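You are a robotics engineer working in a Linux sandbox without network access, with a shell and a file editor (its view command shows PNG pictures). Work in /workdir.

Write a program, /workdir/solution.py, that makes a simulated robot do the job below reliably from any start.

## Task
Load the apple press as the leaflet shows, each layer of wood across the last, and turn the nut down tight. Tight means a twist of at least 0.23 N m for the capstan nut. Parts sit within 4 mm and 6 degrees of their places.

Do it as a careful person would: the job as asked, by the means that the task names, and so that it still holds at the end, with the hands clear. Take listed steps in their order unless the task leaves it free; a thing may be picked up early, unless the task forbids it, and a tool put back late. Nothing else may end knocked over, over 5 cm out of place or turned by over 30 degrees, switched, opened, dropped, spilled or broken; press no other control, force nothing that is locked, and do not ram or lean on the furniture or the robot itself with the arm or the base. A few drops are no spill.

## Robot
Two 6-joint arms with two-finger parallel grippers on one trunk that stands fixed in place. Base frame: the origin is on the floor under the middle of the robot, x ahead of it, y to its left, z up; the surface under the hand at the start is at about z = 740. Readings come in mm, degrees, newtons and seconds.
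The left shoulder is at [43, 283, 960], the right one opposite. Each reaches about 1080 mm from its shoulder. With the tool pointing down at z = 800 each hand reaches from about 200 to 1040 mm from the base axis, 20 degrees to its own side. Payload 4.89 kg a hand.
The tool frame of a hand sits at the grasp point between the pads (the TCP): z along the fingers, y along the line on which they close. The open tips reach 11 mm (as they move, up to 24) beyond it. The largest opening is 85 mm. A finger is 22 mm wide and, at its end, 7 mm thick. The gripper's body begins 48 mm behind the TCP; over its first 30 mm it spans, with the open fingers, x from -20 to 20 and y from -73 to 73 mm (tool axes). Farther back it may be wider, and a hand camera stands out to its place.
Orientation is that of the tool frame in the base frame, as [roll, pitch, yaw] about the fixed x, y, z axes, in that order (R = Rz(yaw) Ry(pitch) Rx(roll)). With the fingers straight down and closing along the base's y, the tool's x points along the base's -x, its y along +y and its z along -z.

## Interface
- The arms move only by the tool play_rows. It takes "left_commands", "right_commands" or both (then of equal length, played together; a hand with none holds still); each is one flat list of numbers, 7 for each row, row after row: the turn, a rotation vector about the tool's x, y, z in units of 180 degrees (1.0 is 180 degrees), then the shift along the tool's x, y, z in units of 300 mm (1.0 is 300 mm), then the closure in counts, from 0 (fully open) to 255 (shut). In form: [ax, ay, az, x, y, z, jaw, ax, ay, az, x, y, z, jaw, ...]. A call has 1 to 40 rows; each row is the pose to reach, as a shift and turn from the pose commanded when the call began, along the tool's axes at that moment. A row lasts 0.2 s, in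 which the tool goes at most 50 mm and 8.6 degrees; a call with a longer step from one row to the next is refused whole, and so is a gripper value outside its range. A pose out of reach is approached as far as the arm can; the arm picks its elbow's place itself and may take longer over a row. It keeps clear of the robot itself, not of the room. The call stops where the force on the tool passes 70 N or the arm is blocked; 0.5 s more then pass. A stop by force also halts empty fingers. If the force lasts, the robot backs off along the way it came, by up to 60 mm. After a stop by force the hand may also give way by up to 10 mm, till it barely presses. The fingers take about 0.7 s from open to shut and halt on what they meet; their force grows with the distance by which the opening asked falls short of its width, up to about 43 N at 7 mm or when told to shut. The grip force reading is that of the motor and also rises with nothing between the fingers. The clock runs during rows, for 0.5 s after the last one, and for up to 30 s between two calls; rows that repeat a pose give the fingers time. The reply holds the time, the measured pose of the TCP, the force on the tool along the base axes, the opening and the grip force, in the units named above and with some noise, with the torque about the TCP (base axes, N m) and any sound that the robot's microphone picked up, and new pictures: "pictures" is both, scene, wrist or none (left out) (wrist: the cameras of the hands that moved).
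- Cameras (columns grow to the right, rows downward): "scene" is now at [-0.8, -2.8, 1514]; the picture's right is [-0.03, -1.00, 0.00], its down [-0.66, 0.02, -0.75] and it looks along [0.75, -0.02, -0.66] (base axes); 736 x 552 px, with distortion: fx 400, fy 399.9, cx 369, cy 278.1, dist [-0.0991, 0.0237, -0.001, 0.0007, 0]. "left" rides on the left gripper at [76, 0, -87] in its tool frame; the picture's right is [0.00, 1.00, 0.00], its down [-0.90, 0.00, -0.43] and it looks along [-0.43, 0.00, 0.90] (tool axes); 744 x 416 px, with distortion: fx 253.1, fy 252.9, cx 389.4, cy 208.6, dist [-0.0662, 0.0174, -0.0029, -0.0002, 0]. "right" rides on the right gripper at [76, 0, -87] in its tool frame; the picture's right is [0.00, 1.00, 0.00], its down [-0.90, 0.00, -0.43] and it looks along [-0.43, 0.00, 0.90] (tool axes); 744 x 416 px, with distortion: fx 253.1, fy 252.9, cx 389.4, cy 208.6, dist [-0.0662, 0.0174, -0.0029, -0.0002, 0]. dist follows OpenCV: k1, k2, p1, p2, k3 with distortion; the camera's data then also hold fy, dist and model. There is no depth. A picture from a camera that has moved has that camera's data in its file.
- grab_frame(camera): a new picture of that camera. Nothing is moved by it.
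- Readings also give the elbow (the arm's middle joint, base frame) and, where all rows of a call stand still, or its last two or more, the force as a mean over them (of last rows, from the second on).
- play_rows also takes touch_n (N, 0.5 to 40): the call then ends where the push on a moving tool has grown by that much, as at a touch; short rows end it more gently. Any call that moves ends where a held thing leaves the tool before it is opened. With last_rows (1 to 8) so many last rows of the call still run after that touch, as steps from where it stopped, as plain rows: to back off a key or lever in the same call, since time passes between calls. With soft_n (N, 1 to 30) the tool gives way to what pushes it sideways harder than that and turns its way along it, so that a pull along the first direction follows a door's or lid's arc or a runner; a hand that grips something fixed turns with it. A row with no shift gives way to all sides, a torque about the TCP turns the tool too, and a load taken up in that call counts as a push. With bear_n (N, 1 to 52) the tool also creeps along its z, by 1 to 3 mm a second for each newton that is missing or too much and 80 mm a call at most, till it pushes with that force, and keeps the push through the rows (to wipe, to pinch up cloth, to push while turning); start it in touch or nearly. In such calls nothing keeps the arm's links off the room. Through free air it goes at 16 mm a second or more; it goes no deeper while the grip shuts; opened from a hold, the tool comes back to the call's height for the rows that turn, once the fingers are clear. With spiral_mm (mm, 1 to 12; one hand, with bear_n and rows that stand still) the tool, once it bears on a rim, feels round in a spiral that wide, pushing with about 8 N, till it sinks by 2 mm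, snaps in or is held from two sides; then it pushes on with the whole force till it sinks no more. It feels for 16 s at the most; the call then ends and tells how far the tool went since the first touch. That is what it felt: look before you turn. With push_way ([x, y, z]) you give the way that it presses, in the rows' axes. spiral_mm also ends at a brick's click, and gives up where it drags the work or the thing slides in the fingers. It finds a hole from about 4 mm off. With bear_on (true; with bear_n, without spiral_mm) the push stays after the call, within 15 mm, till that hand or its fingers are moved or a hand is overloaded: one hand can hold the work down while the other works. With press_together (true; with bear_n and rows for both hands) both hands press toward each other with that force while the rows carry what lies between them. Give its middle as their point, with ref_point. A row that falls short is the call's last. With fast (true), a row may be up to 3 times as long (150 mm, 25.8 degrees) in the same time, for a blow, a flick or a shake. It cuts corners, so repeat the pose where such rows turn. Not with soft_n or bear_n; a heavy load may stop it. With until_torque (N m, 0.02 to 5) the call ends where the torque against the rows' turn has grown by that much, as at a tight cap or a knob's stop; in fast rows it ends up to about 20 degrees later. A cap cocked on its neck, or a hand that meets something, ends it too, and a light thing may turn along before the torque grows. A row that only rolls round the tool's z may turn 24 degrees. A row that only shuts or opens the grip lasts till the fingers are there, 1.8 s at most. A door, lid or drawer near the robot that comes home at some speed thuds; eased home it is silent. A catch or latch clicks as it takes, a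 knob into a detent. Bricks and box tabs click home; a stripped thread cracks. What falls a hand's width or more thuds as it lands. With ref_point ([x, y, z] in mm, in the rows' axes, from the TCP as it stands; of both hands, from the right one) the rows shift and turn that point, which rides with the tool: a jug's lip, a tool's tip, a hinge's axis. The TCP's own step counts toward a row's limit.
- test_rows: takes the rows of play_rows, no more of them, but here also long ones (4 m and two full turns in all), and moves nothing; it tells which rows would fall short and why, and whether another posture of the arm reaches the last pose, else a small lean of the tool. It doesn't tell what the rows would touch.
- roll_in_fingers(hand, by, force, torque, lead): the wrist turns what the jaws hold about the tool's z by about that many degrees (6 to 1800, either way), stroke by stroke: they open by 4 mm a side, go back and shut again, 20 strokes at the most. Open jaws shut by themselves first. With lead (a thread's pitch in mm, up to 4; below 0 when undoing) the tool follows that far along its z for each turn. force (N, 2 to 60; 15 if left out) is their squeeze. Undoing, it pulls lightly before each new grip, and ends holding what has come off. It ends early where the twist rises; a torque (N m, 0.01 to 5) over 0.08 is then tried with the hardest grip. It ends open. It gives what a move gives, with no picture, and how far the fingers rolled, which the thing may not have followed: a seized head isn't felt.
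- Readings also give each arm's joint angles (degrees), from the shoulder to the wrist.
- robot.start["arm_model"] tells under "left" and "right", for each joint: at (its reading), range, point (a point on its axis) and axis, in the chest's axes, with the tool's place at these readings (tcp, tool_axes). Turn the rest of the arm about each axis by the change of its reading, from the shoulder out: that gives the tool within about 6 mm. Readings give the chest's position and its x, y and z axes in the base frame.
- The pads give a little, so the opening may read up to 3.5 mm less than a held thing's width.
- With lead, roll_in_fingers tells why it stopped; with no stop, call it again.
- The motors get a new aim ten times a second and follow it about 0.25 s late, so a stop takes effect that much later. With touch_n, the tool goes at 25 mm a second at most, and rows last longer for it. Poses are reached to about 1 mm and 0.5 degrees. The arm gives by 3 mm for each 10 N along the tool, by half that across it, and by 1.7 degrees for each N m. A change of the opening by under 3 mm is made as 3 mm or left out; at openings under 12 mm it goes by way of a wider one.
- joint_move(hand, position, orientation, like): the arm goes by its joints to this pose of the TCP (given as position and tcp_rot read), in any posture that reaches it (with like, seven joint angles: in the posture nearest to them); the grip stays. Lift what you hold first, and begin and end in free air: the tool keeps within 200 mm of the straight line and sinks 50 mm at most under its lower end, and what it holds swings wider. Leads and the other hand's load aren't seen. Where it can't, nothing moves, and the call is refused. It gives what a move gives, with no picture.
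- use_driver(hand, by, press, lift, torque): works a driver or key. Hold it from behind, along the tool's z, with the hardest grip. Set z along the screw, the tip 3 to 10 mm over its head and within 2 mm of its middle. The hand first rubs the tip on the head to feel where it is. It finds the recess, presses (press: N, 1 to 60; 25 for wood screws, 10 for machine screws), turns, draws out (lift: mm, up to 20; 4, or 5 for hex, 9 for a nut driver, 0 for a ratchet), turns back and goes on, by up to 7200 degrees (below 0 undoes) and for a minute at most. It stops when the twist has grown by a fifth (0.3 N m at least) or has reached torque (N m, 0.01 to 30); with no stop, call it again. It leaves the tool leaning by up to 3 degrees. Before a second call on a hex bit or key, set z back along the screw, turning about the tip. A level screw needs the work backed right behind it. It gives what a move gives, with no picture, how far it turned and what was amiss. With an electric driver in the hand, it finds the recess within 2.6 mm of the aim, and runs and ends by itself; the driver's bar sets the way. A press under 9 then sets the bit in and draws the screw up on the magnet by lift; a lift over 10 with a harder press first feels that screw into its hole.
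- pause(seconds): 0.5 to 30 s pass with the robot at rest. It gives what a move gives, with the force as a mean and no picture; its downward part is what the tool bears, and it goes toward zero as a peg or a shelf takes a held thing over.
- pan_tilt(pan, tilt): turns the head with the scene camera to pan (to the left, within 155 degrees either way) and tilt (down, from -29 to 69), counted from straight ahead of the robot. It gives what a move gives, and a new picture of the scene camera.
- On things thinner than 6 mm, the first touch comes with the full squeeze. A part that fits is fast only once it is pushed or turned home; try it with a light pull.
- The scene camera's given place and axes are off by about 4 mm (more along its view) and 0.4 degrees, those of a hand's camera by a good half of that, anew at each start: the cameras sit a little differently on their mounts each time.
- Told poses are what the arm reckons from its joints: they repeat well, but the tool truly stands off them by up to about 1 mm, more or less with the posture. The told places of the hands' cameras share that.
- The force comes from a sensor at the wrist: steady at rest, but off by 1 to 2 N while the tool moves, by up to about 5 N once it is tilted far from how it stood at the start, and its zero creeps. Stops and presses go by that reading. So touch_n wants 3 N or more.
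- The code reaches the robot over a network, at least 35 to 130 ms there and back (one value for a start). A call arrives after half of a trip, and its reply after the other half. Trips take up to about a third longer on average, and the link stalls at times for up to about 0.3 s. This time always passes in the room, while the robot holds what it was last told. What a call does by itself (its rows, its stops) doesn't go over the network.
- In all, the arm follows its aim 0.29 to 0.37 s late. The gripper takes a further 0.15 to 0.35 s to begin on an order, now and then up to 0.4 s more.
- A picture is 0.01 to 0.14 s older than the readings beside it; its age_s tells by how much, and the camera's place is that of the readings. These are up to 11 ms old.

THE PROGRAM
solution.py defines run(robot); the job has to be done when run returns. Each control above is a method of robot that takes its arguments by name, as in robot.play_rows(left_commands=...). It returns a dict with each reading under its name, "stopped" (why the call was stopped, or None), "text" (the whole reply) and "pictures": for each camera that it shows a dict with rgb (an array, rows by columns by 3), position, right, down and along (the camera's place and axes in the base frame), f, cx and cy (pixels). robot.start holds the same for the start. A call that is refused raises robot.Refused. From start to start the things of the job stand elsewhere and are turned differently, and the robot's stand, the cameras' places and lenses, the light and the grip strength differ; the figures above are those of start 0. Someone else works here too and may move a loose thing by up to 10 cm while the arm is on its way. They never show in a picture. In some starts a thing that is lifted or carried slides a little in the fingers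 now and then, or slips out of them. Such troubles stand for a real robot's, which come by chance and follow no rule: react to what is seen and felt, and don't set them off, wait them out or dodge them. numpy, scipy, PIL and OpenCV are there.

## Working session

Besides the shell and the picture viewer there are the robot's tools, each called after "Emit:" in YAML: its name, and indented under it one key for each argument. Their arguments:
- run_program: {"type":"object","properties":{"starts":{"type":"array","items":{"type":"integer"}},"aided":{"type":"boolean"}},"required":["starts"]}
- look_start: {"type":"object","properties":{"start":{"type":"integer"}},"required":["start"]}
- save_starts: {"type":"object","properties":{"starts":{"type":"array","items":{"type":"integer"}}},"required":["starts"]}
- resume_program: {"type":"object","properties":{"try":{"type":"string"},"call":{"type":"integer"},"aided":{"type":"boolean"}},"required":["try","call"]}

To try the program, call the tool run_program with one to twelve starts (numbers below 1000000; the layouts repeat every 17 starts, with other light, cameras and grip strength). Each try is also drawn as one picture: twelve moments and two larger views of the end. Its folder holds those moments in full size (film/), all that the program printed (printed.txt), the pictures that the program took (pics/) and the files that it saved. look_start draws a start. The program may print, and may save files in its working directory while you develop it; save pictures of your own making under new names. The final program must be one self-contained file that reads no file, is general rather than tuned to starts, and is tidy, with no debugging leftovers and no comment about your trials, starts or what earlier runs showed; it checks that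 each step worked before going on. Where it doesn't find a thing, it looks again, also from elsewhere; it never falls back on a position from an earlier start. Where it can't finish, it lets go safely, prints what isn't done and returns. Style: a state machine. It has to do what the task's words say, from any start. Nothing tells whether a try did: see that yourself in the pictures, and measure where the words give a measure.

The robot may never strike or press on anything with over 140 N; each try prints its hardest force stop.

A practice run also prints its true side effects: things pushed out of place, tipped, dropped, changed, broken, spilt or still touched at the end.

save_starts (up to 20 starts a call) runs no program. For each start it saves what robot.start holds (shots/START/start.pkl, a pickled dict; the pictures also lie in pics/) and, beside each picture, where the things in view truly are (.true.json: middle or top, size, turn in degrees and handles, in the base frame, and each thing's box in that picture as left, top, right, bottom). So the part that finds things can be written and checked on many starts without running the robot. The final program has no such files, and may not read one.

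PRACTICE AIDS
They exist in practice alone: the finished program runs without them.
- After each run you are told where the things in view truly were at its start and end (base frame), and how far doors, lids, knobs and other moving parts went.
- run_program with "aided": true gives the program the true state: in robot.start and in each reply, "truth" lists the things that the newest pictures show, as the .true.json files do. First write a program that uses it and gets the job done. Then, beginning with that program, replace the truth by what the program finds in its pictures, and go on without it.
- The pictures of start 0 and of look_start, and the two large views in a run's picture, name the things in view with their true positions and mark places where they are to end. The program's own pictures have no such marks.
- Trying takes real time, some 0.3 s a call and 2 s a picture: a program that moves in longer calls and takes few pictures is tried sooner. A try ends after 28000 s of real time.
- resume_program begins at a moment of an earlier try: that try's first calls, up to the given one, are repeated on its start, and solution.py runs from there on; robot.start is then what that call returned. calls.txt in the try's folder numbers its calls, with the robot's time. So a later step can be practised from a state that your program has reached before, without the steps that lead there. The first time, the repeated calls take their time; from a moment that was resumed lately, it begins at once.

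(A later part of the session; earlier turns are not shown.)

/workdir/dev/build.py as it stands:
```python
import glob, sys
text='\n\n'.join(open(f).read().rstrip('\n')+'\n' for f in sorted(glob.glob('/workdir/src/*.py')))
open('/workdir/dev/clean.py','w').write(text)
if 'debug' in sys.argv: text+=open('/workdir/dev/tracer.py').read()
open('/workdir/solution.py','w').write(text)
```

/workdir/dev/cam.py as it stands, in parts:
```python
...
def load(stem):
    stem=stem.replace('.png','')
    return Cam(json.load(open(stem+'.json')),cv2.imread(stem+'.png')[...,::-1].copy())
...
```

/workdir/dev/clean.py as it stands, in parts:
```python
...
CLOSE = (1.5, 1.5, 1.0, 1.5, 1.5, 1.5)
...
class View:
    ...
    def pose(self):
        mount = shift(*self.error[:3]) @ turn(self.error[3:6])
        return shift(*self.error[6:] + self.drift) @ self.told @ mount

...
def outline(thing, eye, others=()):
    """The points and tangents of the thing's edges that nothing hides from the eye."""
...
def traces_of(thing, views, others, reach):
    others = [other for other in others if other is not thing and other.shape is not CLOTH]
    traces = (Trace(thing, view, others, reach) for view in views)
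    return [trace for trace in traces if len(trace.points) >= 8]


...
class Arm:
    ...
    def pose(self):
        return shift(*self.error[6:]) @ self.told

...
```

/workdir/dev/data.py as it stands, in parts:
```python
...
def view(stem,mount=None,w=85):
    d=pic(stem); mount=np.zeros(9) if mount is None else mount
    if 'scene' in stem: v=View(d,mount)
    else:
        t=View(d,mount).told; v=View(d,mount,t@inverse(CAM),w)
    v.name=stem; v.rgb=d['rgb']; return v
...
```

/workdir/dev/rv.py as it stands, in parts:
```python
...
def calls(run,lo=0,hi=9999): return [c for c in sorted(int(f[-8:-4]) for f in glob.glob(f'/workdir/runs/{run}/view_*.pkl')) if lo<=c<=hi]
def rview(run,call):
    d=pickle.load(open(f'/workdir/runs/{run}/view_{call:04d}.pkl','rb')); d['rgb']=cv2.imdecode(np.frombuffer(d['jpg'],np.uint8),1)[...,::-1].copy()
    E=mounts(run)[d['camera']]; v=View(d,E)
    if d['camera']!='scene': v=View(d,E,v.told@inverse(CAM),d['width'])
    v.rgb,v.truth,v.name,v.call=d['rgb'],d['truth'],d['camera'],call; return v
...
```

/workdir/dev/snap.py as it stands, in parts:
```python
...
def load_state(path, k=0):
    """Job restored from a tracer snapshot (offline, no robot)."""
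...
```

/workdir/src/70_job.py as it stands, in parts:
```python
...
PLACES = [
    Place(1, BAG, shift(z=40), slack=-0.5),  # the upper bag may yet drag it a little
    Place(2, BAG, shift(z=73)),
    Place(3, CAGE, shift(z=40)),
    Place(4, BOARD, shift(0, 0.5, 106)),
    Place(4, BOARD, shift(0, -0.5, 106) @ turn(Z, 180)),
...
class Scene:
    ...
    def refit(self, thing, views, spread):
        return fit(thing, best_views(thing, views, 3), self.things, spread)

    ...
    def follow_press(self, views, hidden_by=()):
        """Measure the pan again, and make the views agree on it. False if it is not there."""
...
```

```bash
cd /workdir && awk '/== CENTRE/{n++} n==1' runs/039_start61/log.txt | head -16 | cut -c1-210; echo; awk '/== CHECK/{n++} n==1' runs/039_start64/log.txt | grep fit | head -3 | cut -c1-200; python3 - <<'E'
import pickle,glob
for f in sorted(glob.glob('runs/039_start61/view_*.pkl'))[17:27]:
    t=pickle.load(open(f,'rb'))['truth']
    print(f[-8:-4],[(x['centre'],x['yaw'],x['tilt']) for x in t if x['name']=='pomace bag' and abs(x['centre'][1]-30)<40])
E
```

```text
== CENTRE at call 79
  #80 t184 play 11  l [640.5, 29.9, 894.8] [162.3, 0.1, 89.3] w0.0 F[0.1, 0.3, -0.1] T[-0.04, 0.01, -0.02]
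  #81 t185 play 3  l [640.5, 29.9, 894.8] [162.3, 0.1, 89.3] w0.0 F[0.09, 0.23, -0.07] T[-0.06, 0.0, -0.02]
  #82 t188 play 10 {'touch_n': 5.0} l [639.8, 29.8, 849.7] [161.8, 0.1, 89.3] w0.0 F[0.2, 0.1, 0.0] T[-0.04, 0.01, -0.03]
  #83 t191 play 11 {'touch_n': 12} l [661.7, 30.6, 849.6] [161.9, 0.1, 89.3] w0.0 F[-0.4, 0.2, -0.2] T[-0.04, -0.08, -0.02]
  #84 t192 play 3  l [655.5, 30.7, 849.8] [161.8, 0.1, 89.3] w0.0 F[0.2, 0.0, -0.5] T[-0.01, 0.01, -0.02]
  #85 t195 play 10  l [655.7, 30.5, 973.4] [161.8, 0.1, 89.3] w0.0 F[0.1, 0.5, -0.6] T[-0.07, -0.01, -0.05]
== CHECK at call 85
  #86 t197 play 8  l [726.7, 4.8, 1027.4] [-179.7, -12.2, 59.6] w84.8 F[-0.8, -0.1, -0.7] T[0.03, -0.13, -0.03]
  #87 t0 grab  {'camera': 'left'}
    fit[follow_press] pan n1 m0.79 moved [0.2, 0.0, -0.0] [740.4, 29.1, 740.0] yaw 0.1 tilt 0.0 | ERR [0.4, -0.8, -0.0] dyaw 0.0 true tilt 0
    fit[measure] bag n1 m0.33 moved [9.9, 5.7, 0.2] [750.4, 34.9, 813.1] yaw -26.8 tilt 0.5 | ERR [-1.6, -2.2, 0.6] dyaw 0.0 true tilt 0
  #88 t201 play 14  l [719.6, 3.7, 1025.6] [165.2, 0.3, 140.2] w84.8 F[-0.3, -0.2, -0.1] T[0.03, -0.04, -0.03]
  #89 t0 grab  {'camera': 'left'}
    fit[follow_press] pan n1 m0.79 moved [-0.0, 0.0, -0.0] [740.4, 29.1, 740.0] yaw 0.1 tilt 0.0 | ERR [0.4, -0.8, -0.0] dyaw 0.0 true tilt 0
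    fit[follow_press] pan n1 m0.70 moved [0.2, 0.1, 0.0] [740.6, 29.2, 740.0] yaw 0.1 tilt 0.0 | ERR [0.6, -0.7, -0.0] dyaw 0.0 true tilt 0

    fit[follow_press] pan n1 m0.77 moved [-0.6, 0.2, 0.0] [834.0, -29.9, 740.0] yaw 0.3 tilt 0.1 | ERR [-0.1, -0.8, 0.0] dyaw 0.0 true tilt 0
    fit[measure] bag n1 m0.63 moved [2.2, 1.3, -0.3] [833.2, -30.2, 779.7] yaw -35.3 tilt 0.3 | ERR [1.3, -0.3, 0.2] dyaw 0.0 true tilt 0
    fit[measure] bag n1 m0.61 moved [-0.7, -0.4, 1.2] [753.0, 187.4, 750.8] yaw 29.5 tilt 1.3 | ERR [0.2, -0.2, 1.3] dyaw 0.0 true tilt 0
0046 [([738.0, 25.0, 996.0], 150.0, 12)]
0056 [([739.0, 30.0, 796.0], 152.0, 0)]
0059 [([739.0, 30.0, 796.0], 152.0, 0)]
0066 [([739.0, 30.0, 796.0], 152.0, 0)]
0069 [([739.0, 30.0, 796.0], 152.0, 0), ([733.0, 28.0, 994.0], 30.0, 11)]
0079 [([740.0, 30.0, 796.0], 152.0, 0), ([727.0, 30.0, 829.0], 30.0, 0)]
0087 [([740.0, 28.0, 796.0], 141.0, 0), ([752.0, 37.0, 829.0], 59.0, 0)]
0089 [([740.0, 28.0, 796.0], 141.0, 0), ([752.0, 37.0, 829.0], 59.0, 0)]
0097 [([740.0, 28.0, 796.0], 141.0, 0), ([740.0, 29.0, 829.0], 58.0, 0)]
0099 [([740.0, 28.0, 796.0], 141.0, 0), ([740.0, 29.0, 829.0], 58.0, 0)]
```

```bash
cd /workdir && cat > w/t46.py <<'E'
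import sys; sys.path.insert(0,'/workdir/dev')
from rv import *
for run in sys.argv[1:]:
    k=int(run.split('start')[1])%17
    st=sorted(glob.glob(f'runs/{run}/state_*.pkl')); cs=calls(run)
    nums=[int(os.path.basename(f).split('_')[1]) for f in st]+[9999]
    out=[]
    for i,(f,a,b) in enumerate(zip(st,nums,nums[1:])):
        if 'CHECK' not in f or 'CHOOSE' not in st[i+1]: continue
        s=load_state(st[i+1],k).scene
        if len(s.stack)!=1 or not s.strays: continue
        vs=[rview(run,c) for c in cs if a<c<=b]; s.follow_press(vs)
        low=s.stack[PLACES[0]]; T=vs[-1].truth
        pan=np.array([t['centre'] for t in T if t['name']=='apple press pan'][0]); tb=[np.array(t['centre']) for t in T if t['name']=='pomace bag' and abs(t['centre'][2]-796)<4]
        if not tb: continue
        true=(tb[0]-pan)[:2]
        share=max(len(tr.points)/len(outline(low,tr.view.pose[:3,3])[0]) for tr in traces_of(low,vs,s.things,1))
        r=[]
        for sp in (CLOSE,(2.5,2.5,.2,.2,.2,.2)):
            seen=s.refit(low,vs,sp); r.append('m%.2f e%.1f'%(seen.match,np.linalg.norm((seen.middle-s.pan.middle)[:2]-true)))
        out.append('[n%d sh%.2f stale%.1f %s]'%(len(vs),share,np.linalg.norm((low.middle-s.pan.middle)[:2]-true),' '.join(r)))
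    print(run[4:],*out)
E
export OMP_NUM_THREADS=1 OPENBLAS_NUM_THREADS=1; python3 w/t46.py $(ls runs | grep -E '^(039|030|027|026)')
```

```text
start57
start58 [n1 sh0.25 stale0.6 m0.49 e1.8 m0.49 e2.0] [n1 sh0.24 stale3.7 m0.59 e3.8 m0.58 e3.6]
start59 [n1 sh0.26 stale0.6 m0.46 e0.3 m0.53 e0.9] [n1 sh0.26 stale0.6 m0.48 e0.8 m0.54 e0.7] [n1 sh0.26 stale1.6 m0.52 e2.2 m0.60 e0.6]
start60 [n1 sh0.23 stale1.2 m0.41 e3.3 m0.38 e3.5]
start61 [n1 sh0.30 stale0.4 m0.54 e1.3 m0.52 e1.6]
start62 [n1 sh0.24 stale1.4 m0.35 e2.5 m0.37 e2.6]
start63 [n1 sh0.31 stale1.1 m0.49 e1.0 m0.48 e1.1]
start64 [n1 sh0.29 stale1.5 m0.48 e2.0 m0.49 e2.2]
start65 [n1 sh0.25 stale0.4 m0.44 e0.8 m0.42 e0.4]
start66 [n1 sh0.20 stale0.8 m0.45 e1.9 m0.47 e2.7] [n1 sh0.22 stale0.9 m0.50 e1.4 m0.48 e2.0]
start67 [n1 sh0.26 stale1.2 m0.62 e0.4 m0.59 e1.9]
start68 [n1 sh0.18 stale1.3 m0.31 e1.6 m0.31 e1.6] [n1 sh0.26 stale2.8 m0.56 e1.4 m0.52 e1.2]
start57
start61 [n1 sh0.28 stale0.5 m0.54 e1.3 m0.55 e1.6]
start65
start110 [n1 sh0.31 stale0.3 m0.46 e1.1 m0.45 e1.0]
start57 [n1 sh0.16 stale0.6 m0.42 e1.3 m0.45 e2.3]
start61 [n1 sh0.29 stale0.5 m0.51 e1.6 m0.50 e1.8] [n2 sh0.36 stale1.9 m0.51 e1.4 m0.49 e1.3]
start64 [n1 sh0.19 stale1.4 m0.33 e2.8 m0.33 e4.0]
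```

```bash
cd /workdir && python3 dev/build.py && cp -r src w/src_v12 && cp solution.py w/solution_v12_clean.py && grep -c tracer solution.py; md5sum solution.py
```

```text
0
3077d11107b367adbbd36ff200f7d0d7  solution.py
```

Emit:
run_program:
  starts: [115,116,117,118,119,120]

```text
start 115: the program ran to its end; ended at 1076 s after 496 calls; force stops 0; side effects: none; picture: runs/040_start115/film.png
truly, at the start (base frame, mm): apple press pan middle [834.0, -29.0, 840.0], turned -95.0 degrees; slatted cage middle [937.0, 375.0, 790.0], turned -9.0 degrees; pomace bag middle [753.0, 188.0, 766.0], turned -90.0 degrees; pomace bag middle [887.0, -433.0, 766.0], turned -8.0 degrees; half-moon board middle [738.0, 332.0, 763.0], turned -90.0 degrees; press block middle [899.0, -198.0, 761.0], turned -81.0 degrees; half-moon board middle [981.0, 180.0, 762.0], turned -138.0 degrees; press block middle [964.0, -282.0, 761.0], turned -150.0 degrees; cross beam middle [805.0, -250.0, 760.0], turned -90.0 degrees; iron washer middle [766.0, -394.0, 761.0], turned 162.0 degrees; capstan nut middle [730.0, -250.0, 765.0], turned -90.0 degrees; block board middle [830.0, -320.0, 749.0], turned -90.0 degrees; cage board middle [830.0, 260.0, 745.0], turned -90.0 degrees
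truly, at the end (base frame, mm): apple press pan middle [834.0, -29.0, 840.0], turned -95.0 degrees; slatted cage middle [834.0, -29.0, 822.0], turned -45.0 degrees; pomace bag middle [833.0, -29.0, 829.0], turned 145.0 degrees; pomace bag middle [835.0, -30.0, 796.0], turned -95.0 degrees; half-moon board middle [866.0, -33.0, 859.0], turned -95.0 degrees; press block middle [833.0, -60.0, 883.0], turned -95.0 degrees; half-moon board middle [801.0, -27.0, 859.0], turned 86.0 degrees; press block middle [837.0, 0.0, 883.0], turned -95.0 degrees; cross beam middle [833.0, -29.0, 904.0], turned -94.0 degrees; iron washer middle [834.0, -30.0, 917.0], turned 71.0 degrees; capstan nut middle [834.0, -29.0, 936.0], turned 160.0 degrees
The bag is in its place.
The bag is in its place.
The cage is in its place.
lower: the half-moon board has slid too far in the fingers
carry: the half-moon board has slid too far in the fingers
The half-moon board is in its place.
The half-moon board is in its place.
carry: stopped in row 6 (right hand): the held thing left the tool; the commanded pose is now the measured one
The block is in its place.
The block is in its place.
The beam is in its place.
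The washer is in its place.
The nut is in its place.
The nut is tight, at 0.52 N m.
The press is loaded and tight.

start 116: the program ran to its end; ended at 1004 s after 432 calls; force stops 0; side effects: none; picture: runs/040_start116/film.png
truly, at the start (base frame, mm): apple press pan middle [770.0, 27.0, 840.0], turned -84.0 degrees; slatted cage middle [807.0, 403.0, 792.0], turned -93.0 degrees; pomace bag middle [652.0, 237.0, 766.0], turned -91.0 degrees; pomace bag middle [800.0, -334.0, 766.0], turned -90.0 degrees; half-moon board middle [581.0, 389.0, 762.0], turned -58.0 degrees; press block middle [861.0, -145.0, 761.0], turned -64.0 degrees; half-moon board middle [805.0, 216.0, 763.0], turned 179.0 degrees; press block middle [762.0, -193.0, 761.0], turned -164.0 degrees; cross beam middle [700.0, -194.0, 760.0], turned -90.0 degrees; iron washer middle [673.0, -326.0, 759.0], turned 96.0 degrees; capstan nut middle [615.0, -165.0, 765.0], turned -161.0 degrees; cage board middle [730.0, 308.0, 745.0], turned -91.0 degrees; block board middle [725.0, -264.0, 749.0], turned -90.0 degrees
truly, at the end (base frame, mm): apple press pan middle [770.0, 27.0, 840.0], turned -84.0 degrees; slatted cage middle [770.0, 27.0, 822.0], turned -166.0 degrees; pomace bag middle [770.0, 27.0, 829.0], turned -10.0 degrees; pomace bag middle [769.0, 25.0, 796.0], turned -145.0 degrees; half-moon board middle [802.0, 30.0, 859.0], turned -85.0 degrees; press block middle [767.0, 57.0, 883.0], turned -84.0 degrees; half-moon board middle [737.0, 25.0, 859.0], turned 96.0 degrees; press block middle [772.0, -4.0, 883.0], turned 95.0 degrees; cross beam middle [770.0, 27.0, 904.0], turned -84.0 degrees; iron washer middle [770.0, 26.0, 917.0], turned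 171.0 degrees; capstan nut middle [770.0, 27.0, 936.0], turned -134.0 degrees
The bag is in its place.
release: the fingers are caught
The bag is in its place.
The cage is in its place.
The half-moon board is in its place.
grasp: the fingers met something on the way to the half-moon board
The half-moon board is in its place.
The block is in its place.
The block is in its place.
The beam is in its place.
The washer is in its place.
The nut is in its place.
The nut is tight, at 0.48 N m.
The press is loaded and tight.

start 117: the program ran to its end; ended at 1028 s after 465 calls; force stops 0; side effects: none; picture: runs/040_start117/film.png
truly, at the start (base frame, mm): apple press pan middle [837.0, -22.0, 840.0], turned -86.0 degrees; slatted cage middle [984.0, 359.0, 789.0], turned -49.0 degrees; pomace bag middle [753.0, 188.0, 766.0], turned -90.0 degrees; pomace bag middle [894.0, -433.0, 766.0], turned -75.0 degrees; half-moon board middle [738.0, 332.0, 763.0], turned -90.0 degrees; press block middle [938.0, -228.0, 761.0], turned -95.0 degrees; half-moon board middle [933.0, 172.0, 763.0], turned -11.0 degrees; press block middle [906.0, -314.0, 761.0], turned 95.0 degrees; cross beam middle [801.0, -219.0, 760.0], turned 55.0 degrees; iron washer middle [763.0, -378.0, 761.0], turned 167.0 degrees; capstan nut middle [667.0, -380.0, 755.0], turned 131.0 degrees; cage board middle [830.0, 260.0, 745.0], turned -90.0 degrees
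truly, at the end (base frame, mm): apple press pan middle [837.0, -22.0, 840.0], turned -86.0 degrees; slatted cage middle [836.0, -21.0, 822.0], turned -86.0 degrees; pomace bag middle [837.0, -22.0, 829.0], turned -147.0 degrees; pomace bag middle [838.0, -22.0, 796.0], turned -88.0 degrees; half-moon board middle [804.0, -24.0, 859.0], turned 94.0 degrees; press block middle [834.0, 9.0, 883.0], turned -85.0 degrees; half-moon board middle [870.0, -20.0, 859.0], turned -85.0 degrees; press block middle [839.0, -51.0, 883.0], turned 93.0 degrees; cross beam middle [837.0, -21.0, 904.0], turned 94.0 degrees; iron washer middle [836.0, -22.0, 917.0], turned -40.0 degrees; capstan nut middle [837.0, -22.0, 936.0], turned -156.0 degrees
The bag is in its place.
The bag is in its place.
The cage is in its place.
grasp: the half-moon board is not between the fingers
carry: stopped in row 13 (left hand): the held thing left the tool; the commanded pose is now the measured one
The half-moon board is in its place.
The half-moon board is in its place.
The block is in its place.
The block is in its place.
The beam is in its place.
The washer is in its place.
grasp: stopped in row 8 (right hand): the held thing left the tool; the commanded pose is now the measured one
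The nut is in its place.
The nut is tight, at 0.50 N m.
The press is loaded and tight.

start 118: the program ran to its end; ended at 1083 s after 477 calls; force stops 0; side effects: none; picture: runs/040_start118/film.png
truly, at the start (base frame, mm): apple press pan middle [809.0, -79.0, 840.0], turned -95.0 degrees; slatted cage middle [939.0, 302.0, 789.0], turned 166.0 degrees; pomace bag middle [703.0, 138.0, 766.0], turned -90.0 degrees; pomace bag middle [855.0, -440.0, 766.0], turned -90.0 degrees; half-moon board middle [674.0, 306.0, 763.0], turned -36.0 degrees; press block middle [801.0, -238.0, 761.0], turned -78.0 degrees; half-moon board middle [901.0, 103.0, 763.0], turned 170.0 degrees; press block middle [831.0, -323.0, 761.0], turned 66.0 degrees; cross beam middle [947.0, -281.0, 755.0], turned 85.0 degrees; iron washer middle [718.0, -406.0, 758.0], turned 74.0 degrees; capstan nut middle [680.0, -300.0, 765.0], turned -90.0 degrees; block board middle [780.0, -370.0, 749.0], turned -90.0 degrees
truly, at the end (base frame, mm): apple press pan middle [809.0, -79.0, 840.0], turned -95.0 degrees; slatted cage middle [810.0, -80.0, 822.0], turned 134.0 degrees; pomace bag middle [808.0, -78.0, 829.0], turned -155.0 degrees; pomace bag middle [810.0, -81.0, 796.0], turned -95.0 degrees; half-moon board middle [842.0, -82.0, 859.0], turned -94.0 degrees; press block middle [806.0, -109.0, 883.0], turned -95.0 degrees; half-moon board middle [777.0, -75.0, 859.0], turned 85.0 degrees; press block middle [811.0, -50.0, 883.0], turned 84.0 degrees; cross beam middle [809.0, -80.0, 904.0], turned 85.0 degrees; iron washer middle [809.0, -80.0, 917.0], turned 80.0 degrees; capstan nut middle [809.0, -79.0, 936.0], turned 116.0 degrees
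The bag is in its place.
The bag is in its place.
The cage is in its place.
The half-moon board is in its place.
The half-moon board is in its place.
The block is in its place.
The block is in its place.
The beam is in its place.
The washer is in its place.
The nut is in its place.
The nut is tight, at 0.48 N m.
The press is loaded and tight.

start 119: the program ran to its end; ended at 1009 s after 432 calls; force stops 0; side effects: none; picture: runs/040_start119/film.png
truly, at the start (base frame, mm): apple press pan middle [729.0, -40.0, 840.0], turned -94.0 degrees; slatted cage middle [826.0, 389.0, 790.0], turned -90.0 degrees; pomace bag middle [650.0, 188.0, 766.0], turned -90.0 degrees; pomace bag middle [805.0, -390.0, 766.0], turned -90.0 degrees; half-moon board middle [575.0, 357.0, 762.0], turned -135.0 degrees; press block middle [810.0, -210.0, 761.0], turned -90.0 degrees; half-moon board middle [812.0, 201.0, 763.0], turned 175.0 degrees; press block middle [810.0, -270.0, 761.0], turned -90.0 degrees; cross beam middle [705.0, -250.0, 760.0], turned -90.0 degrees; iron washer middle [698.0, -353.0, 753.0], turned 48.0 degrees; capstan nut middle [559.0, -361.0, 755.0], turned 114.0 degrees; cage board middle [728.0, 260.0, 745.0], turned -90.0 degrees; block board middle [730.0, -320.0, 749.0], turned -90.0 degrees
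truly, at the end (base frame, mm): apple press pan middle [729.0, -40.0, 840.0], turned -94.0 degrees; slatted cage middle [728.0, -40.0, 822.0], turned -176.0 degrees; pomace bag middle [728.0, -41.0, 796.0], turned 146.0 degrees; pomace bag middle [728.0, -39.0, 829.0], turned -93.0 degrees; half-moon board middle [761.0, -41.0, 859.0], turned -93.0 degrees; press block middle [727.0, -69.0, 883.0], turned -94.0 degrees; half-moon board middle [696.0, -38.0, 859.0], turned 86.0 degrees; press block middle [730.0, -10.0, 883.0], turned -93.0 degrees; cross beam middle [728.0, -40.0, 904.0], turned -93.0 degrees; iron washer middle [728.0, -40.0, 917.0], turned -120.0 degrees; capstan nut middle [729.0, -40.0, 936.0], turned 135.0 degrees
The bag is in its place.
The bag is in its place.
The cage is in its place.
The half-moon board is in its place.
The half-moon board is in its place.
grasp: stopped in row 7 (right hand): the held thing left the tool; the commanded pose is now the measured one
carry: stopped in row 6 (right hand): the held thing left the tool; the commanded pose is now the measured one
The block is in its place.
The block is in its place.
The beam is in its place.
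The washer is in its place.
The nut is in its place.
The nut is tight, at 0.55 N m.
The press is loaded and tight.

start 120: the program ran to its end; ended at 918 s after 420 calls; force stops 0; side effects: none; picture: runs/040_start120/film.png
truly, at the start (base frame, mm): apple press pan middle [813.0, -37.0, 840.0], turned 86.0 degrees; slatted cage middle [860.0, 366.0, 792.0], turned -86.0 degrees; pomace bag middle [709.0, 185.0, 766.0], turned -88.0 degrees; pomace bag middle [807.0, -391.0, 766.0], turned -172.0 degrees; half-moon board middle [641.0, 348.0, 763.0], turned 174.0 degrees; press block middle [860.0, -210.0, 761.0], turned -90.0 degrees; half-moon board middle [935.0, 212.0, 762.0], turned 158.0 degrees; press block middle [836.0, -274.0, 761.0], turned 83.0 degrees; cross beam middle [755.0, -250.0, 760.0], turned -90.0 degrees; iron washer middle [693.0, -351.0, 753.0], turned 127.0 degrees; capstan nut middle [680.0, -250.0, 765.0], turned -90.0 degrees; block board middle [780.0, -320.0, 749.0], turned -90.0 degrees; cage board middle [783.0, 259.0, 745.0], turned -88.0 degrees
truly, at the end (base frame, mm): apple press pan middle [813.0, -37.0, 840.0], turned 86.0 degrees; slatted cage middle [815.0, -37.0, 822.0], turned 167.0 degrees; pomace bag middle [815.0, -35.0, 796.0], turned 144.0 degrees; pomace bag middle [815.0, -36.0, 829.0], turned -133.0 degrees; half-moon board middle [846.0, -40.0, 859.0], turned -95.0 degrees; press block middle [817.0, -7.0, 883.0], turned -95.0 degrees; half-moon board middle [782.0, -33.0, 859.0], turned 85.0 degrees; press block middle [812.0, -67.0, 883.0], turned 86.0 degrees; cross beam middle [815.0, -38.0, 904.0], turned -94.0 degrees; iron washer middle [814.0, -36.0, 917.0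], turned 112.0 degrees; capstan nut middle [813.0, -37.0, 936.0], turned 133.0 degrees
The bag is in its place.
The bag is in its place.
The cage is in its place.
The half-moon board is in its place.
The half-moon board is in its place.
The block is in its place.
The block is in its place.
The beam is in its place.
The washer is in its place.
The nut is in its place.
The nut is tight, at 0.57 N m.
The press is loaded and tight.
```

Emit:
run_program:
  starts: [121,122,123,124,125,126]

```text
start 121: the program ran to its end; ended at 931 s after 433 calls; force stops 0; side effects: none; picture: runs/041_start121/film.png
truly, at the start (base frame, mm): apple press pan middle [773.0, -162.0, 840.0], turned -93.0 degrees; slatted cage middle [776.0, 223.0, 792.0], turned 9.0 degrees; pomace bag middle [653.0, 38.0, 766.0], turned -90.0 degrees; pomace bag middle [807.0, -570.0, 766.0], turned 23.0 degrees; half-moon board middle [617.0, 183.0, 763.0], turned -86.0 degrees; press block middle [810.0, -360.0, 761.0], turned -90.0 degrees; half-moon board middle [806.0, 19.0, 763.0], turned 180.0 degrees; press block middle [810.0, -420.0, 761.0], turned -90.0 degrees; cross beam middle [649.0, -365.0, 760.0], turned -72.0 degrees; iron washer middle [642.0, -464.0, 753.0], turned -159.0 degrees; capstan nut middle [545.0, -553.0, 755.0], turned -126.0 degrees; cage board middle [730.0, 110.0, 745.0], turned -90.0 degrees; block board middle [730.0, -470.0, 749.0], turned -90.0 degrees
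truly, at the end (base frame, mm): apple press pan middle [773.0, -162.0, 840.0], turned -93.0 degrees; slatted cage middle [773.0, -161.0, 822.0], turned -109.0 degrees; pomace bag middle [772.0, -161.0, 829.0], turned -153.0 degrees; pomace bag middle [773.0, -164.0, 796.0], turned 27.0 degrees; half-moon board middle [804.0, -164.0, 859.0], turned -93.0 degrees; press block middle [771.0, -191.0, 883.0], turned -93.0 degrees; half-moon board middle [741.0, -161.0, 859.0], turned 87.0 degrees; press block middle [774.0, -132.0, 883.0], turned -93.0 degrees; cross beam middle [773.0, -163.0, 904.0], turned -92.0 degrees; iron washer middle [772.0, -162.0, 917.0], turned -34.0 degrees; capstan nut middle [773.0, -162.0, 936.0], turned -121.0 degrees
The bag is in its place.
The bag is in its place.
The cage is in its place.
The half-moon board is in its place.
The half-moon board is in its place.
carry: stopped in row 4 (right hand): the held thing left the tool; the commanded pose is now the measured one
The block is in its place.
carry: stopped in row 7 (right hand): the held thing left the tool; the commanded pose is now the measured one
The block is in its place.
The beam is in its place.
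The washer is in its place.
The nut is in its place.
The nut is tight, at 0.46 N m.
The press is loaded and tight.

start 122: the program ran to its end; ended at 992 s after 447 calls; force stops 0; side effects: none; picture: runs/041_start122/film.png
truly, at the start (base frame, mm): apple press pan middle [781.0, -94.0, 840.0], turned 179.0 degrees; slatted cage middle [904.0, 334.0, 789.0], turned -101.0 degrees; pomace bag middle [701.0, 132.0, 766.0], turned -89.0 degrees; pomace bag middle [855.0, -440.0, 766.0], turned -90.0 degrees; half-moon board middle [633.0, 295.0, 763.0], turned -40.0 degrees; press block middle [860.0, -260.0, 761.0], turned -90.0 degrees; half-moon board middle [939.0, 133.0, 761.0], turned -174.0 degrees; press block middle [860.0, -320.0, 761.0], turned -90.0 degrees; cross beam middle [698.0, -366.0, 760.0], turned -166.0 degrees; iron washer middle [720.0, -454.0, 759.0], turned 39.0 degrees; capstan nut middle [677.0, -249.0, 765.0], turned -7.0 degrees; block board middle [780.0, -370.0, 749.0], turned -90.0 degrees; cage board middle [776.0, 206.0, 745.0], turned -89.0 degrees
truly, at the end (base frame, mm): apple press pan middle [781.0, -94.0, 840.0], turned 179.0 degrees; slatted cage middle [782.0, -93.0, 822.0], turned 147.0 degrees; pomace bag middle [781.0, -93.0, 829.0], turned -180.0 degrees; pomace bag middle [780.0, -96.0, 796.0], turned -119.0 degrees; half-moon board middle [782.0, -61.0, 859.0], turned -1.0 degrees; press block middle [752.0, -95.0, 883.0], turned 0.0 degrees; half-moon board middle [780.0, -126.0, 859.0], turned 179.0 degrees; press block middle [812.0, -94.0, 883.0], turned 0.0 degrees; cross beam middle [782.0, -95.0, 904.0], turned 179.0 degrees; iron washer middle [780.0, -94.0, 917.0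], turned 74.0 degrees; capstan nut middle [781.0, -94.0, 936.0], turned -72.0 degrees
The bag is in its place.
The bag is in its place.
grasp: stopped in row 8 (left hand): the held thing left the tool; the commanded pose is now the measured one
The cage is in its place.
The half-moon board is in its place.
The half-moon board is in its place.
The block is in its place.
The block is in its place.
The beam is in its place.
The washer is in its place.
The nut is in its place.
The nut is tight, at 0.53 N m.
The press is loaded and tight.

start 123: the program ran to its end; ended at 922 s after 421 calls; force stops 0; side effects: none; picture: runs/041_start123/film.png
truly, at the start (base frame, mm): apple press pan middle [602.0, -36.0, 840.0], turned -82.0 degrees; slatted cage middle [738.0, 367.0, 791.0], turned -79.0 degrees; pomace bag middle [553.0, 188.0, 766.0], turned -90.0 degrees; pomace bag middle [705.0, -390.0, 766.0], turned -90.0 degrees; half-moon board middle [538.0, 332.0, 763.0], turned -90.0 degrees; press block middle [794.0, -194.0, 751.0], turned -1.0 degrees; half-moon board middle [743.0, 162.0, 763.0], turned -12.0 degrees; press block middle [710.0, -270.0, 761.0], turned -90.0 degrees; cross beam middle [605.0, -250.0, 760.0], turned -90.0 degrees; iron washer middle [522.0, -448.0, 753.0], turned -47.0 degrees; capstan nut middle [516.0, -309.0, 765.0], turned 47.0 degrees; cage board middle [630.0, 260.0, 745.0], turned -90.0 degrees; block board middle [630.0, -320.0, 749.0], turned -90.0 degrees
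truly, at the end (base frame, mm): apple press pan middle [602.0, -36.0, 840.0], turned -82.0 degrees; slatted cage middle [602.0, -36.0, 822.0], turned -97.0 degrees; pomace bag middle [603.0, -35.0, 829.0], turned -142.0 degrees; pomace bag middle [604.0, -37.0, 796.0], turned -141.0 degrees; half-moon board middle [634.0, -31.0, 859.0], turned -83.0 degrees; press block middle [598.0, -7.0, 883.0], turned -82.0 degrees; half-moon board middle [570.0, -40.0, 859.0], turned 98.0 degrees; press block middle [607.0, -66.0, 883.0], turned -83.0 degrees; cross beam middle [602.0, -36.0, 904.0], turned -83.0 degrees; iron washer middle [603.0, -37.0, 917.0], turned 130.0 degrees; capstan nut middle [602.0, -36.0, 936.0], turned 68.0 degrees
The bag is in its place.
The bag is in its place.
The cage is in its place.
carry: stopped in row 9 (left hand): the held thing left the tool; the commanded pose is now the measured one
The half-moon board is in its place.
The half-moon board is in its place.
The block is in its place.
The block is in its place.
The beam is in its place.
The washer is in its place.
The nut is in its place.
The nut is tight, at 0.50 N m.
The press is loaded and tight.

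start 124: the program ran to its end; ended at 959 s after 433 calls; force stops 0; side effects: none; picture: runs/041_start124/film.png
truly, at the start (base frame, mm): apple press pan middle [756.0, -66.0, 840.0], turned 94.0 degrees; slatted cage middle [826.0, 322.0, 792.0], turned 54.0 degrees; pomace bag middle [703.0, 138.0, 766.0], turned -90.0 degrees; pomace bag middle [844.0, -480.0, 766.0], turned -28.0 degrees; half-moon board middle [656.0, 299.0, 763.0], turned -84.0 degrees; press block middle [861.0, -259.0, 761.0], turned -90.0 degrees; half-moon board middle [856.0, 119.0, 763.0], turned 180.0 degrees; press block middle [880.0, -316.0, 761.0], turned -102.0 degrees; cross beam middle [756.0, -299.0, 760.0], turned -90.0 degrees; iron washer middle [702.0, -468.0, 758.0], turned 154.0 degrees; capstan nut middle [665.0, -333.0, 765.0], turned 115.0 degrees; cage board middle [780.0, 210.0, 745.0], turned -90.0 degrees; block board middle [781.0, -369.0, 749.0], turned -90.0 degrees
truly, at the end (base frame, mm): apple press pan middle [756.0, -65.0, 840.0], turned 94.0 degrees; slatted cage middle [756.0, -66.0, 822.0], turned -21.0 degrees; pomace bag middle [756.0, -66.0, 829.0], turned 151.0 degrees; pomace bag middle [757.0, -67.0, 796.0], turned -27.0 degrees; half-moon board middle [788.0, -63.0, 859.0], turned -86.0 degrees; press block middle [758.0, -96.0, 883.0], turned -87.0 degrees; half-moon board middle [724.0, -68.0, 859.0], turned 94.0 degrees; press block middle [754.0, -35.0, 883.0], turned -87.0 degrees; cross beam middle [755.0, -65.0, 904.0], turned 94.0 degrees; iron washer middle [756.0, -66.0, 917.0], turned 167.0 degrees; capstan nut middle [756.0, -65.0, 936.0], turned -93.0 degrees
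The bag is in its place.
The bag is in its place.
The cage is in its place.
The half-moon board is in its place.
The half-moon board is in its place.
The block is in its place.
The block is in its place.
The beam is in its place.
The washer is in its place.
The nut is in its place.
The nut is tight, at 0.47 N m.
The press is loaded and tight.

start 125: the program ran to its end; ended at 1146 s after 540 calls; force stops 0; side effects: none; picture: runs/041_start125/film.png
truly, at the start (base frame, mm): apple press pan middle [855.0, -30.0, 840.0], turned -94.0 degrees; slatted cage middle [868.0, 362.0, 792.0], turned 5.0 degrees; pomace bag middle [757.0, 177.0, 766.0], turned 85.0 degrees; pomace bag middle [898.0, -382.0, 766.0], turned -88.0 degrees; half-moon board middle [706.0, 370.0, 763.0], turned 57.0 degrees; press block middle [896.0, -202.0, 761.0], turned -88.0 degrees; half-moon board middle [967.0, 166.0, 763.0], turned 28.0 degrees; press block middle [899.0, -262.0, 761.0], turned -88.0 degrees; cross beam middle [769.0, -245.0, 760.0], turned -91.0 degrees; iron washer middle [797.0, -392.0, 753.0], turned 7.0 degrees; capstan nut middle [660.0, -362.0, 755.0], turned 38.0 degrees; cage board middle [830.0, 260.0, 745.0], turned -90.0 degrees
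truly, at the end (base frame, mm): apple press pan middle [855.0, -30.0, 840.0], turned -94.0 degrees; slatted cage middle [855.0, -30.0, 822.0], turned -13.0 degrees; pomace bag middle [854.0, -28.0, 796.0], turned -34.0 degrees; pomace bag middle [855.0, -32.0, 829.0], turned -95.0 degrees; half-moon board middle [823.0, -28.0, 859.0], turned 86.0 degrees; press block middle [857.0, -1.0, 883.0], turned -94.0 degrees; half-moon board middle [887.0, -33.0, 859.0], turned -95.0 degrees; press block middle [852.0, -60.0, 883.0], turned -94.0 degrees; cross beam middle [855.0, -30.0, 904.0], turned -94.0 degrees; iron washer middle [855.0, -30.0, 917.0], turned 93.0 degrees; capstan nut middle [855.0, -30.0, 936.0], turned -25.0 degrees
The bag is in its place.
The bag is in its place.
The cage is in its place.
The half-moon board is in its place.
The half-moon board is in its place.
The block is in its place.
The block is in its place.
The beam is in its place.
The washer is in its place.
The nut is in its place.
The nut is tight, at 0.49 N m.
The press is loaded and tight.

start 126: the program ran to its end; ended at 901 s after 411 calls; force stops 0; side effects: none; picture: runs/041_start126/film.png
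truly, at the start (base frame, mm): apple press pan middle [717.0, -68.0, 840.0], turned -89.0 degrees; slatted cage middle [805.0, 324.0, 792.0], turned -95.0 degrees; pomace bag middle [653.0, 138.0, 766.0], turned -90.0 degrees; pomace bag middle [805.0, -440.0, 766.0], turned -90.0 degrees; half-moon board middle [569.0, 283.0, 760.0], turned 82.0 degrees; press block middle [810.0, -260.0, 761.0], turned -90.0 degrees; half-moon board middle [849.0, 153.0, 763.0], turned -18.0 degrees; press block middle [810.0, -320.0, 761.0], turned -90.0 degrees; cross beam middle [638.0, -332.0, 760.0], turned -33.0 degrees; iron washer middle [665.0, -425.0, 759.0], turned 28.0 degrees; capstan nut middle [551.0, -421.0, 755.0], turned 161.0 degrees; cage board middle [730.0, 210.0, 745.0], turned -90.0 degrees; block board middle [730.0, -370.0, 749.0], turned -90.0 degrees
truly, at the end (base frame, mm): apple press pan middle [717.0, -68.0, 840.0], turned -89.0 degrees; slatted cage middle [718.0, -68.0, 822.0], turned -56.0 degrees; pomace bag middle [718.0, -69.0, 829.0], turned -149.0 degrees; pomace bag middle [719.0, -70.0, 796.0], turned -85.0 degrees; half-moon board middle [685.0, -69.0, 859.0], turned 91.0 degrees; press block middle [716.0, -39.0, 883.0], turned -89.0 degrees; half-moon board middle [750.0, -68.0, 859.0], turned -89.0 degrees; press block middle [718.0, -99.0, 883.0], turned -89.0 degrees; cross beam middle [717.0, -68.0, 904.0], turned -88.0 degrees; iron washer middle [717.0, -68.0, 917.0], turned -101.0 degrees; capstan nut middle [717.0, -68.0, 936.0], turned -158.0 degrees
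The bag is in its place.
The bag is in its place.
The cage is in its place.
The half-moon board is in its place.
The half-moon board is in its place.
The block is in its place.
The block is in its place.
The beam is in its place.
The washer is in its place.
The nut is in its place.
The nut is tight, at 0.48 N m.
The press is loaded and tight.
```

Emit:
run_program:
  starts: [127,128,129,130,131]

```text
start 127: the program ran to its end; ended at 1078 s after 475 calls; force stops 0; side effects: none; picture: runs/042_start127/film.png
truly, at the start (base frame, mm): apple press pan middle [780.0, -80.0, 840.0], turned -90.0 degrees; slatted cage middle [784.0, 325.0, 792.0], turned 92.0 degrees; pomace bag middle [768.0, 117.0, 766.0], turned -5.0 degrees; pomace bag middle [856.0, -454.0, 766.0], turned 119.0 degrees; half-moon board middle [619.0, 286.0, 760.0], turned 78.0 degrees; press block middle [860.0, -260.0, 761.0], turned -90.0 degrees; half-moon board middle [918.0, 247.0, 763.0], turned 84.0 degrees; press block middle [825.0, -315.0, 761.0], turned 64.0 degrees; cross beam middle [701.0, -372.0, 760.0], turned 29.0 degrees; iron washer middle [945.0, -306.0, 748.0], turned 91.0 degrees; capstan nut middle [679.0, -263.0, 765.0], turned -108.0 degrees; block board middle [780.0, -370.0, 749.0], turned -90.0 degrees; cage board middle [780.0, 210.0, 745.0], turned -90.0 degrees
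truly, at the end (base frame, mm): apple press pan middle [780.0, -80.0, 840.0], turned -90.0 degrees; slatted cage middle [781.0, -81.0, 822.0], turned -74.0 degrees; pomace bag middle [780.0, -80.0, 829.0], turned -90.0 degrees; pomace bag middle [780.0, -83.0, 796.0], turned 29.0 degrees; half-moon board middle [812.0, -80.0, 859.0], turned -89.0 degrees; press block middle [780.0, -52.0, 883.0], turned -90.0 degrees; half-moon board middle [748.0, -80.0, 859.0], turned 90.0 degrees; press block middle [779.0, -112.0, 883.0], turned 90.0 degrees; cross beam middle [780.0, -81.0, 904.0], turned -90.0 degrees; iron washer middle [781.0, -81.0, 917.0], turned -178.0 degrees; capstan nut middle [780.0, -80.0, 936.0], turned -101.0 degrees
The bag is in its place.
The bag is in its place.
The cage is in its place.
The half-moon board is in its place.
The half-moon board is in its place.
The block is in its place.
The block is in its place.
The beam is in its place.
The washer is in its place.
The nut is in its place.
The nut is tight, at 0.50 N m.
The press is loaded and tight.

start 128: the program ran to its end; ended at 991 s after 477 calls; force stops 0; side effects: none; picture: runs/042_start128/film.png
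truly, at the start (base frame, mm): apple press pan middle [692.0, -133.0, 840.0], turned -12.0 degrees; slatted cage middle [839.0, 261.0, 792.0], turned 79.0 degrees; pomace bag middle [703.0, 88.0, 766.0], turned -90.0 degrees; pomace bag middle [855.0, -490.0, 766.0], turned -90.0 degrees; half-moon board middle [624.0, 275.0, 762.0], turned -5.0 degrees; press block middle [860.0, -310.0, 761.0], turned -90.0 degrees; half-moon board middle [908.0, 38.0, 763.0], turned 80.0 degrees; press block middle [912.0, -376.0, 761.0], turned -114.0 degrees; cross beam middle [758.0, -339.0, 760.0], turned -74.0 degrees; iron washer middle [747.0, -487.0, 753.0], turned 82.0 degrees; capstan nut middle [680.0, -350.0, 765.0], turned -90.0 degrees; cage board middle [780.0, 160.0, 745.0], turned -90.0 degrees; block board middle [780.0, -420.0, 749.0], turned -90.0 degrees
truly, at the end (base frame, mm): apple press pan middle [692.0, -133.0, 840.0], turned -12.0 degrees; slatted cage middle [691.0, -133.0, 822.0], turned 54.0 degrees; pomace bag middle [693.0, -133.0, 829.0], turned 169.0 degrees; pomace bag middle [692.0, -136.0, 796.0], turned -129.0 degrees; half-moon board middle [698.0, -102.0, 859.0], turned -12.0 degrees; press block middle [720.0, -140.0, 883.0], turned 168.0 degrees; half-moon board middle [684.0, -165.0, 859.0], turned 168.0 degrees; press block middle [662.0, -128.0, 883.0], turned -12.0 degrees; cross beam middle [691.0, -134.0, 904.0], turned -12.0 degrees; iron washer middle [692.0, -133.0, 917.0], turned 55.0 degrees; capstan nut middle [692.0, -133.0, 936.0], turned 166.0 degrees
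The bag is in its place.
The bag is in its place.
The cage is in its place.
The half-moon board is in its place.
The half-moon board is in its place.
carry: stopped in row 7 (right hand): the held thing left the tool; the commanded pose is now the measured one
lower: the block does not go down
The block is in its place.
The block is in its place.
The beam is in its place.
The washer is in its place.
The nut is in its place.
The nut is tight, at 0.46 N m.
The press is loaded and tight.

start 129: the program ran to its end; ended at 880 s after 413 calls; force stops 0; side effects: none; picture: runs/042_start129/film.png
truly, at the start (base frame, mm): apple press pan middle [740.0, 30.0, 840.0], turned 90.0 degrees; slatted cage middle [648.0, -377.0, 790.0], turned -33.0 degrees; pomace bag middle [847.0, -188.0, 766.0], turned 90.0 degrees; pomace bag middle [695.0, 390.0, 766.0], turned 90.0 degrees; half-moon board middle [929.0, -363.0, 761.0], turned 179.0 degrees; press block middle [714.0, 199.0, 761.0], turned -87.0 degrees; half-moon board middle [643.0, -163.0, 763.0], turned -40.0 degrees; press block middle [635.0, 282.0, 761.0], turned -96.0 degrees; cross beam middle [794.0, 278.0, 760.0], turned -91.0 degrees; iron washer middle [829.0, 443.0, 753.0], turned 166.0 degrees; capstan nut middle [882.0, 297.0, 765.0], turned 48.0 degrees; apple press leaflet middle [470.0, 415.0, 873.0], turned 90.0 degrees; small red t-shirt middle [489.0, 21.0, 772.0], its own corners (two of the hem, then the upper outer ends) [[574.0, 35.0, 742.0], [497.0, 17.0, 741.0], [441.0, 119.0, 741.0], [546.0, -53.0, 741.0]], the middle of its top edge [399.0, 48.0, 742.0], 21% lying open; block board middle [770.0, 320.0, 749.0], turned 90.0 degrees; cage board middle [770.0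, -260.0, 745.0], turned 90.0 degrees
truly, at the end (base frame, mm): apple press pan middle [740.0, 30.0, 840.0], turned 90.0 degrees; slatted cage middle [740.0, 30.0, 822.0], turned -8.0 degrees; pomace bag middle [742.0, 28.0, 796.0], turned 151.0 degrees; pomace bag middle [740.0, 30.0, 829.0], turned 150.0 degrees; half-moon board middle [772.0, 30.0, 859.0], turned -90.0 degrees; press block middle [740.0, -1.0, 883.0], turned -90.0 degrees; half-moon board middle [709.0, 30.0, 859.0], turned 90.0 degrees; press block middle [741.0, 59.0, 883.0], turned -90.0 degrees; cross beam middle [741.0, 30.0, 904.0], turned -90.0 degrees; iron washer middle [740.0, 30.0, 917.0], turned 135.0 degrees; capstan nut middle [740.0, 30.0, 936.0], turned -99.0 degrees; apple press leaflet middle [470.0, 415.0, 873.0], turned 90.0 degrees
The bag is in its place.
The bag is in its place.
The cage is in its place.
The half-moon board is in its place.
The half-moon board is in its place.
The block is in its place.
The block is in its place.
The beam is in its place.
The washer is in its place.
The nut is in its place.
The nut is tight, at 0.48 N m.
The press is loaded and tight.

start 130: the program ran to its end; ended at 913 s after 412 calls; force stops 0; side effects: none; picture: runs/042_start130/film.png
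truly, at the start (base frame, mm): apple press pan middle [651.0, -75.0, 840.0], turned 85.0 degrees; slatted cage middle [766.0, 316.0, 792.0], turned -83.0 degrees; pomace bag middle [603.0, 138.0, 766.0], turned -90.0 degrees; pomace bag middle [745.0, -469.0, 766.0], turned 63.0 degrees; half-moon board middle [567.0, 295.0, 763.0], turned -81.0 degrees; press block middle [767.0, -254.0, 761.0], turned -93.0 degrees; half-moon board middle [814.0, 98.0, 763.0], turned -175.0 degrees; press block middle [765.0, -314.0, 761.0], turned -93.0 degrees; cross beam middle [661.0, -289.0, 760.0], turned -93.0 degrees; iron washer middle [588.0, -475.0, 753.0], turned 109.0 degrees; capstan nut middle [583.0, -346.0, 765.0], turned 122.0 degrees; block board middle [683.0, -360.0, 749.0], turned -93.0 degrees; cage board middle [680.0, 210.0, 745.0], turned -90.0 degrees; apple press leaflet middle [956.0, -459.0, 873.0], turned -91.0 degrees
truly, at the end (base frame, mm): apple press pan middle [651.0, -75.0, 840.0], turned 85.0 degrees; slatted cage middle [653.0, -75.0, 822.0], turned -111.0 degrees; pomace bag middle [652.0, -76.0, 829.0], turned -155.0 degrees; pomace bag middle [653.0, -77.0, 796.0], turned 145.0 degrees; half-moon board middle [683.0, -78.0, 859.0], turned -95.0 degrees; press block middle [649.0, -104.0, 883.0], turned -95.0 degrees; half-moon board middle [619.0, -71.0, 859.0], turned 85.0 degrees; press block middle [654.0, -45.0, 883.0], turned -95.0 degrees; cross beam middle [651.0, -76.0, 904.0], turned -94.0 degrees; iron washer middle [651.0, -75.0, 917.0], turned -65.0 degrees; capstan nut middle [651.0, -75.0, 936.0], turned 96.0 degrees
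The bag is in its place.
The bag is in its place.
The cage is in its place.
The half-moon board is in its place.
The half-moon board is in its place.
The block is in its place.
The block is in its place.
The beam is in its place.
The washer is in its place.
The nut is in its place.
The nut is tight, at 0.49 N m.
The press is loaded and tight.

start 131: the program ran to its end; ended at 1054 s after 477 calls; force stops 0; side effects: none; picture: runs/042_start131/film.png
truly, at the start (base frame, mm): apple press pan middle [791.0, -64.0, 840.0], turned -92.0 degrees; slatted cage middle [948.0, 263.0, 790.0], turned -77.0 degrees; pomace bag middle [703.0, 138.0, 766.0], turned -90.0 degrees; pomace bag middle [858.0, -440.0, 766.0], turned -90.0 degrees; half-moon board middle [688.0, 282.0, 763.0], turned -90.0 degrees; press block middle [880.0, -252.0, 761.0], turned 127.0 degrees; half-moon board middle [856.0, 119.0, 763.0], turned 180.0 degrees; press block middle [844.0, -348.0, 761.0], turned 89.0 degrees; cross beam middle [758.0, -300.0, 760.0], turned -90.0 degrees; iron washer middle [716.0, -483.0, 753.0], turned -30.0 degrees; capstan nut middle [680.0, -251.0, 765.0], turned 124.0 degrees; block board middle [783.0, -370.0, 749.0], turned -90.0 degrees; cage board middle [780.0, 210.0, 745.0], turned -90.0 degrees
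truly, at the end (base frame, mm): apple press pan middle [791.0, -64.0, 840.0], turned -92.0 degrees; slatted cage middle [791.0, -64.0, 822.0], turned -108.0 degrees; pomace bag middle [790.0, -64.0, 829.0], turned -152.0 degrees; pomace bag middle [790.0, -66.0, 796.0], turned 27.0 degrees; half-moon board middle [823.0, -65.0, 859.0], turned -92.0 degrees; press block middle [789.0, -94.0, 883.0], turned 88.0 degrees; half-moon board middle [759.0, -63.0, 859.0], turned 88.0 degrees; press block middle [792.0, -35.0, 883.0], turned 89.0 degrees; cross beam middle [791.0, -65.0, 904.0], turned -92.0 degrees; iron washer middle [790.0, -64.0, 917.0], turned -51.0 degrees; capstan nut middle [791.0, -64.0, 936.0], turned 117.0 degrees
The bag is in its place.
The bag is in its place.
The cage is in its place.
The half-moon board is in its place.
grasp: the half-moon board is not between the fingers
The half-moon board is in its place.
The block is in its place.
The block is in its place.
The beam is in its place.
The washer is in its place.
The nut is in its place.
The nut is tight, at 0.48 N m.
The press is loaded and tight.
```

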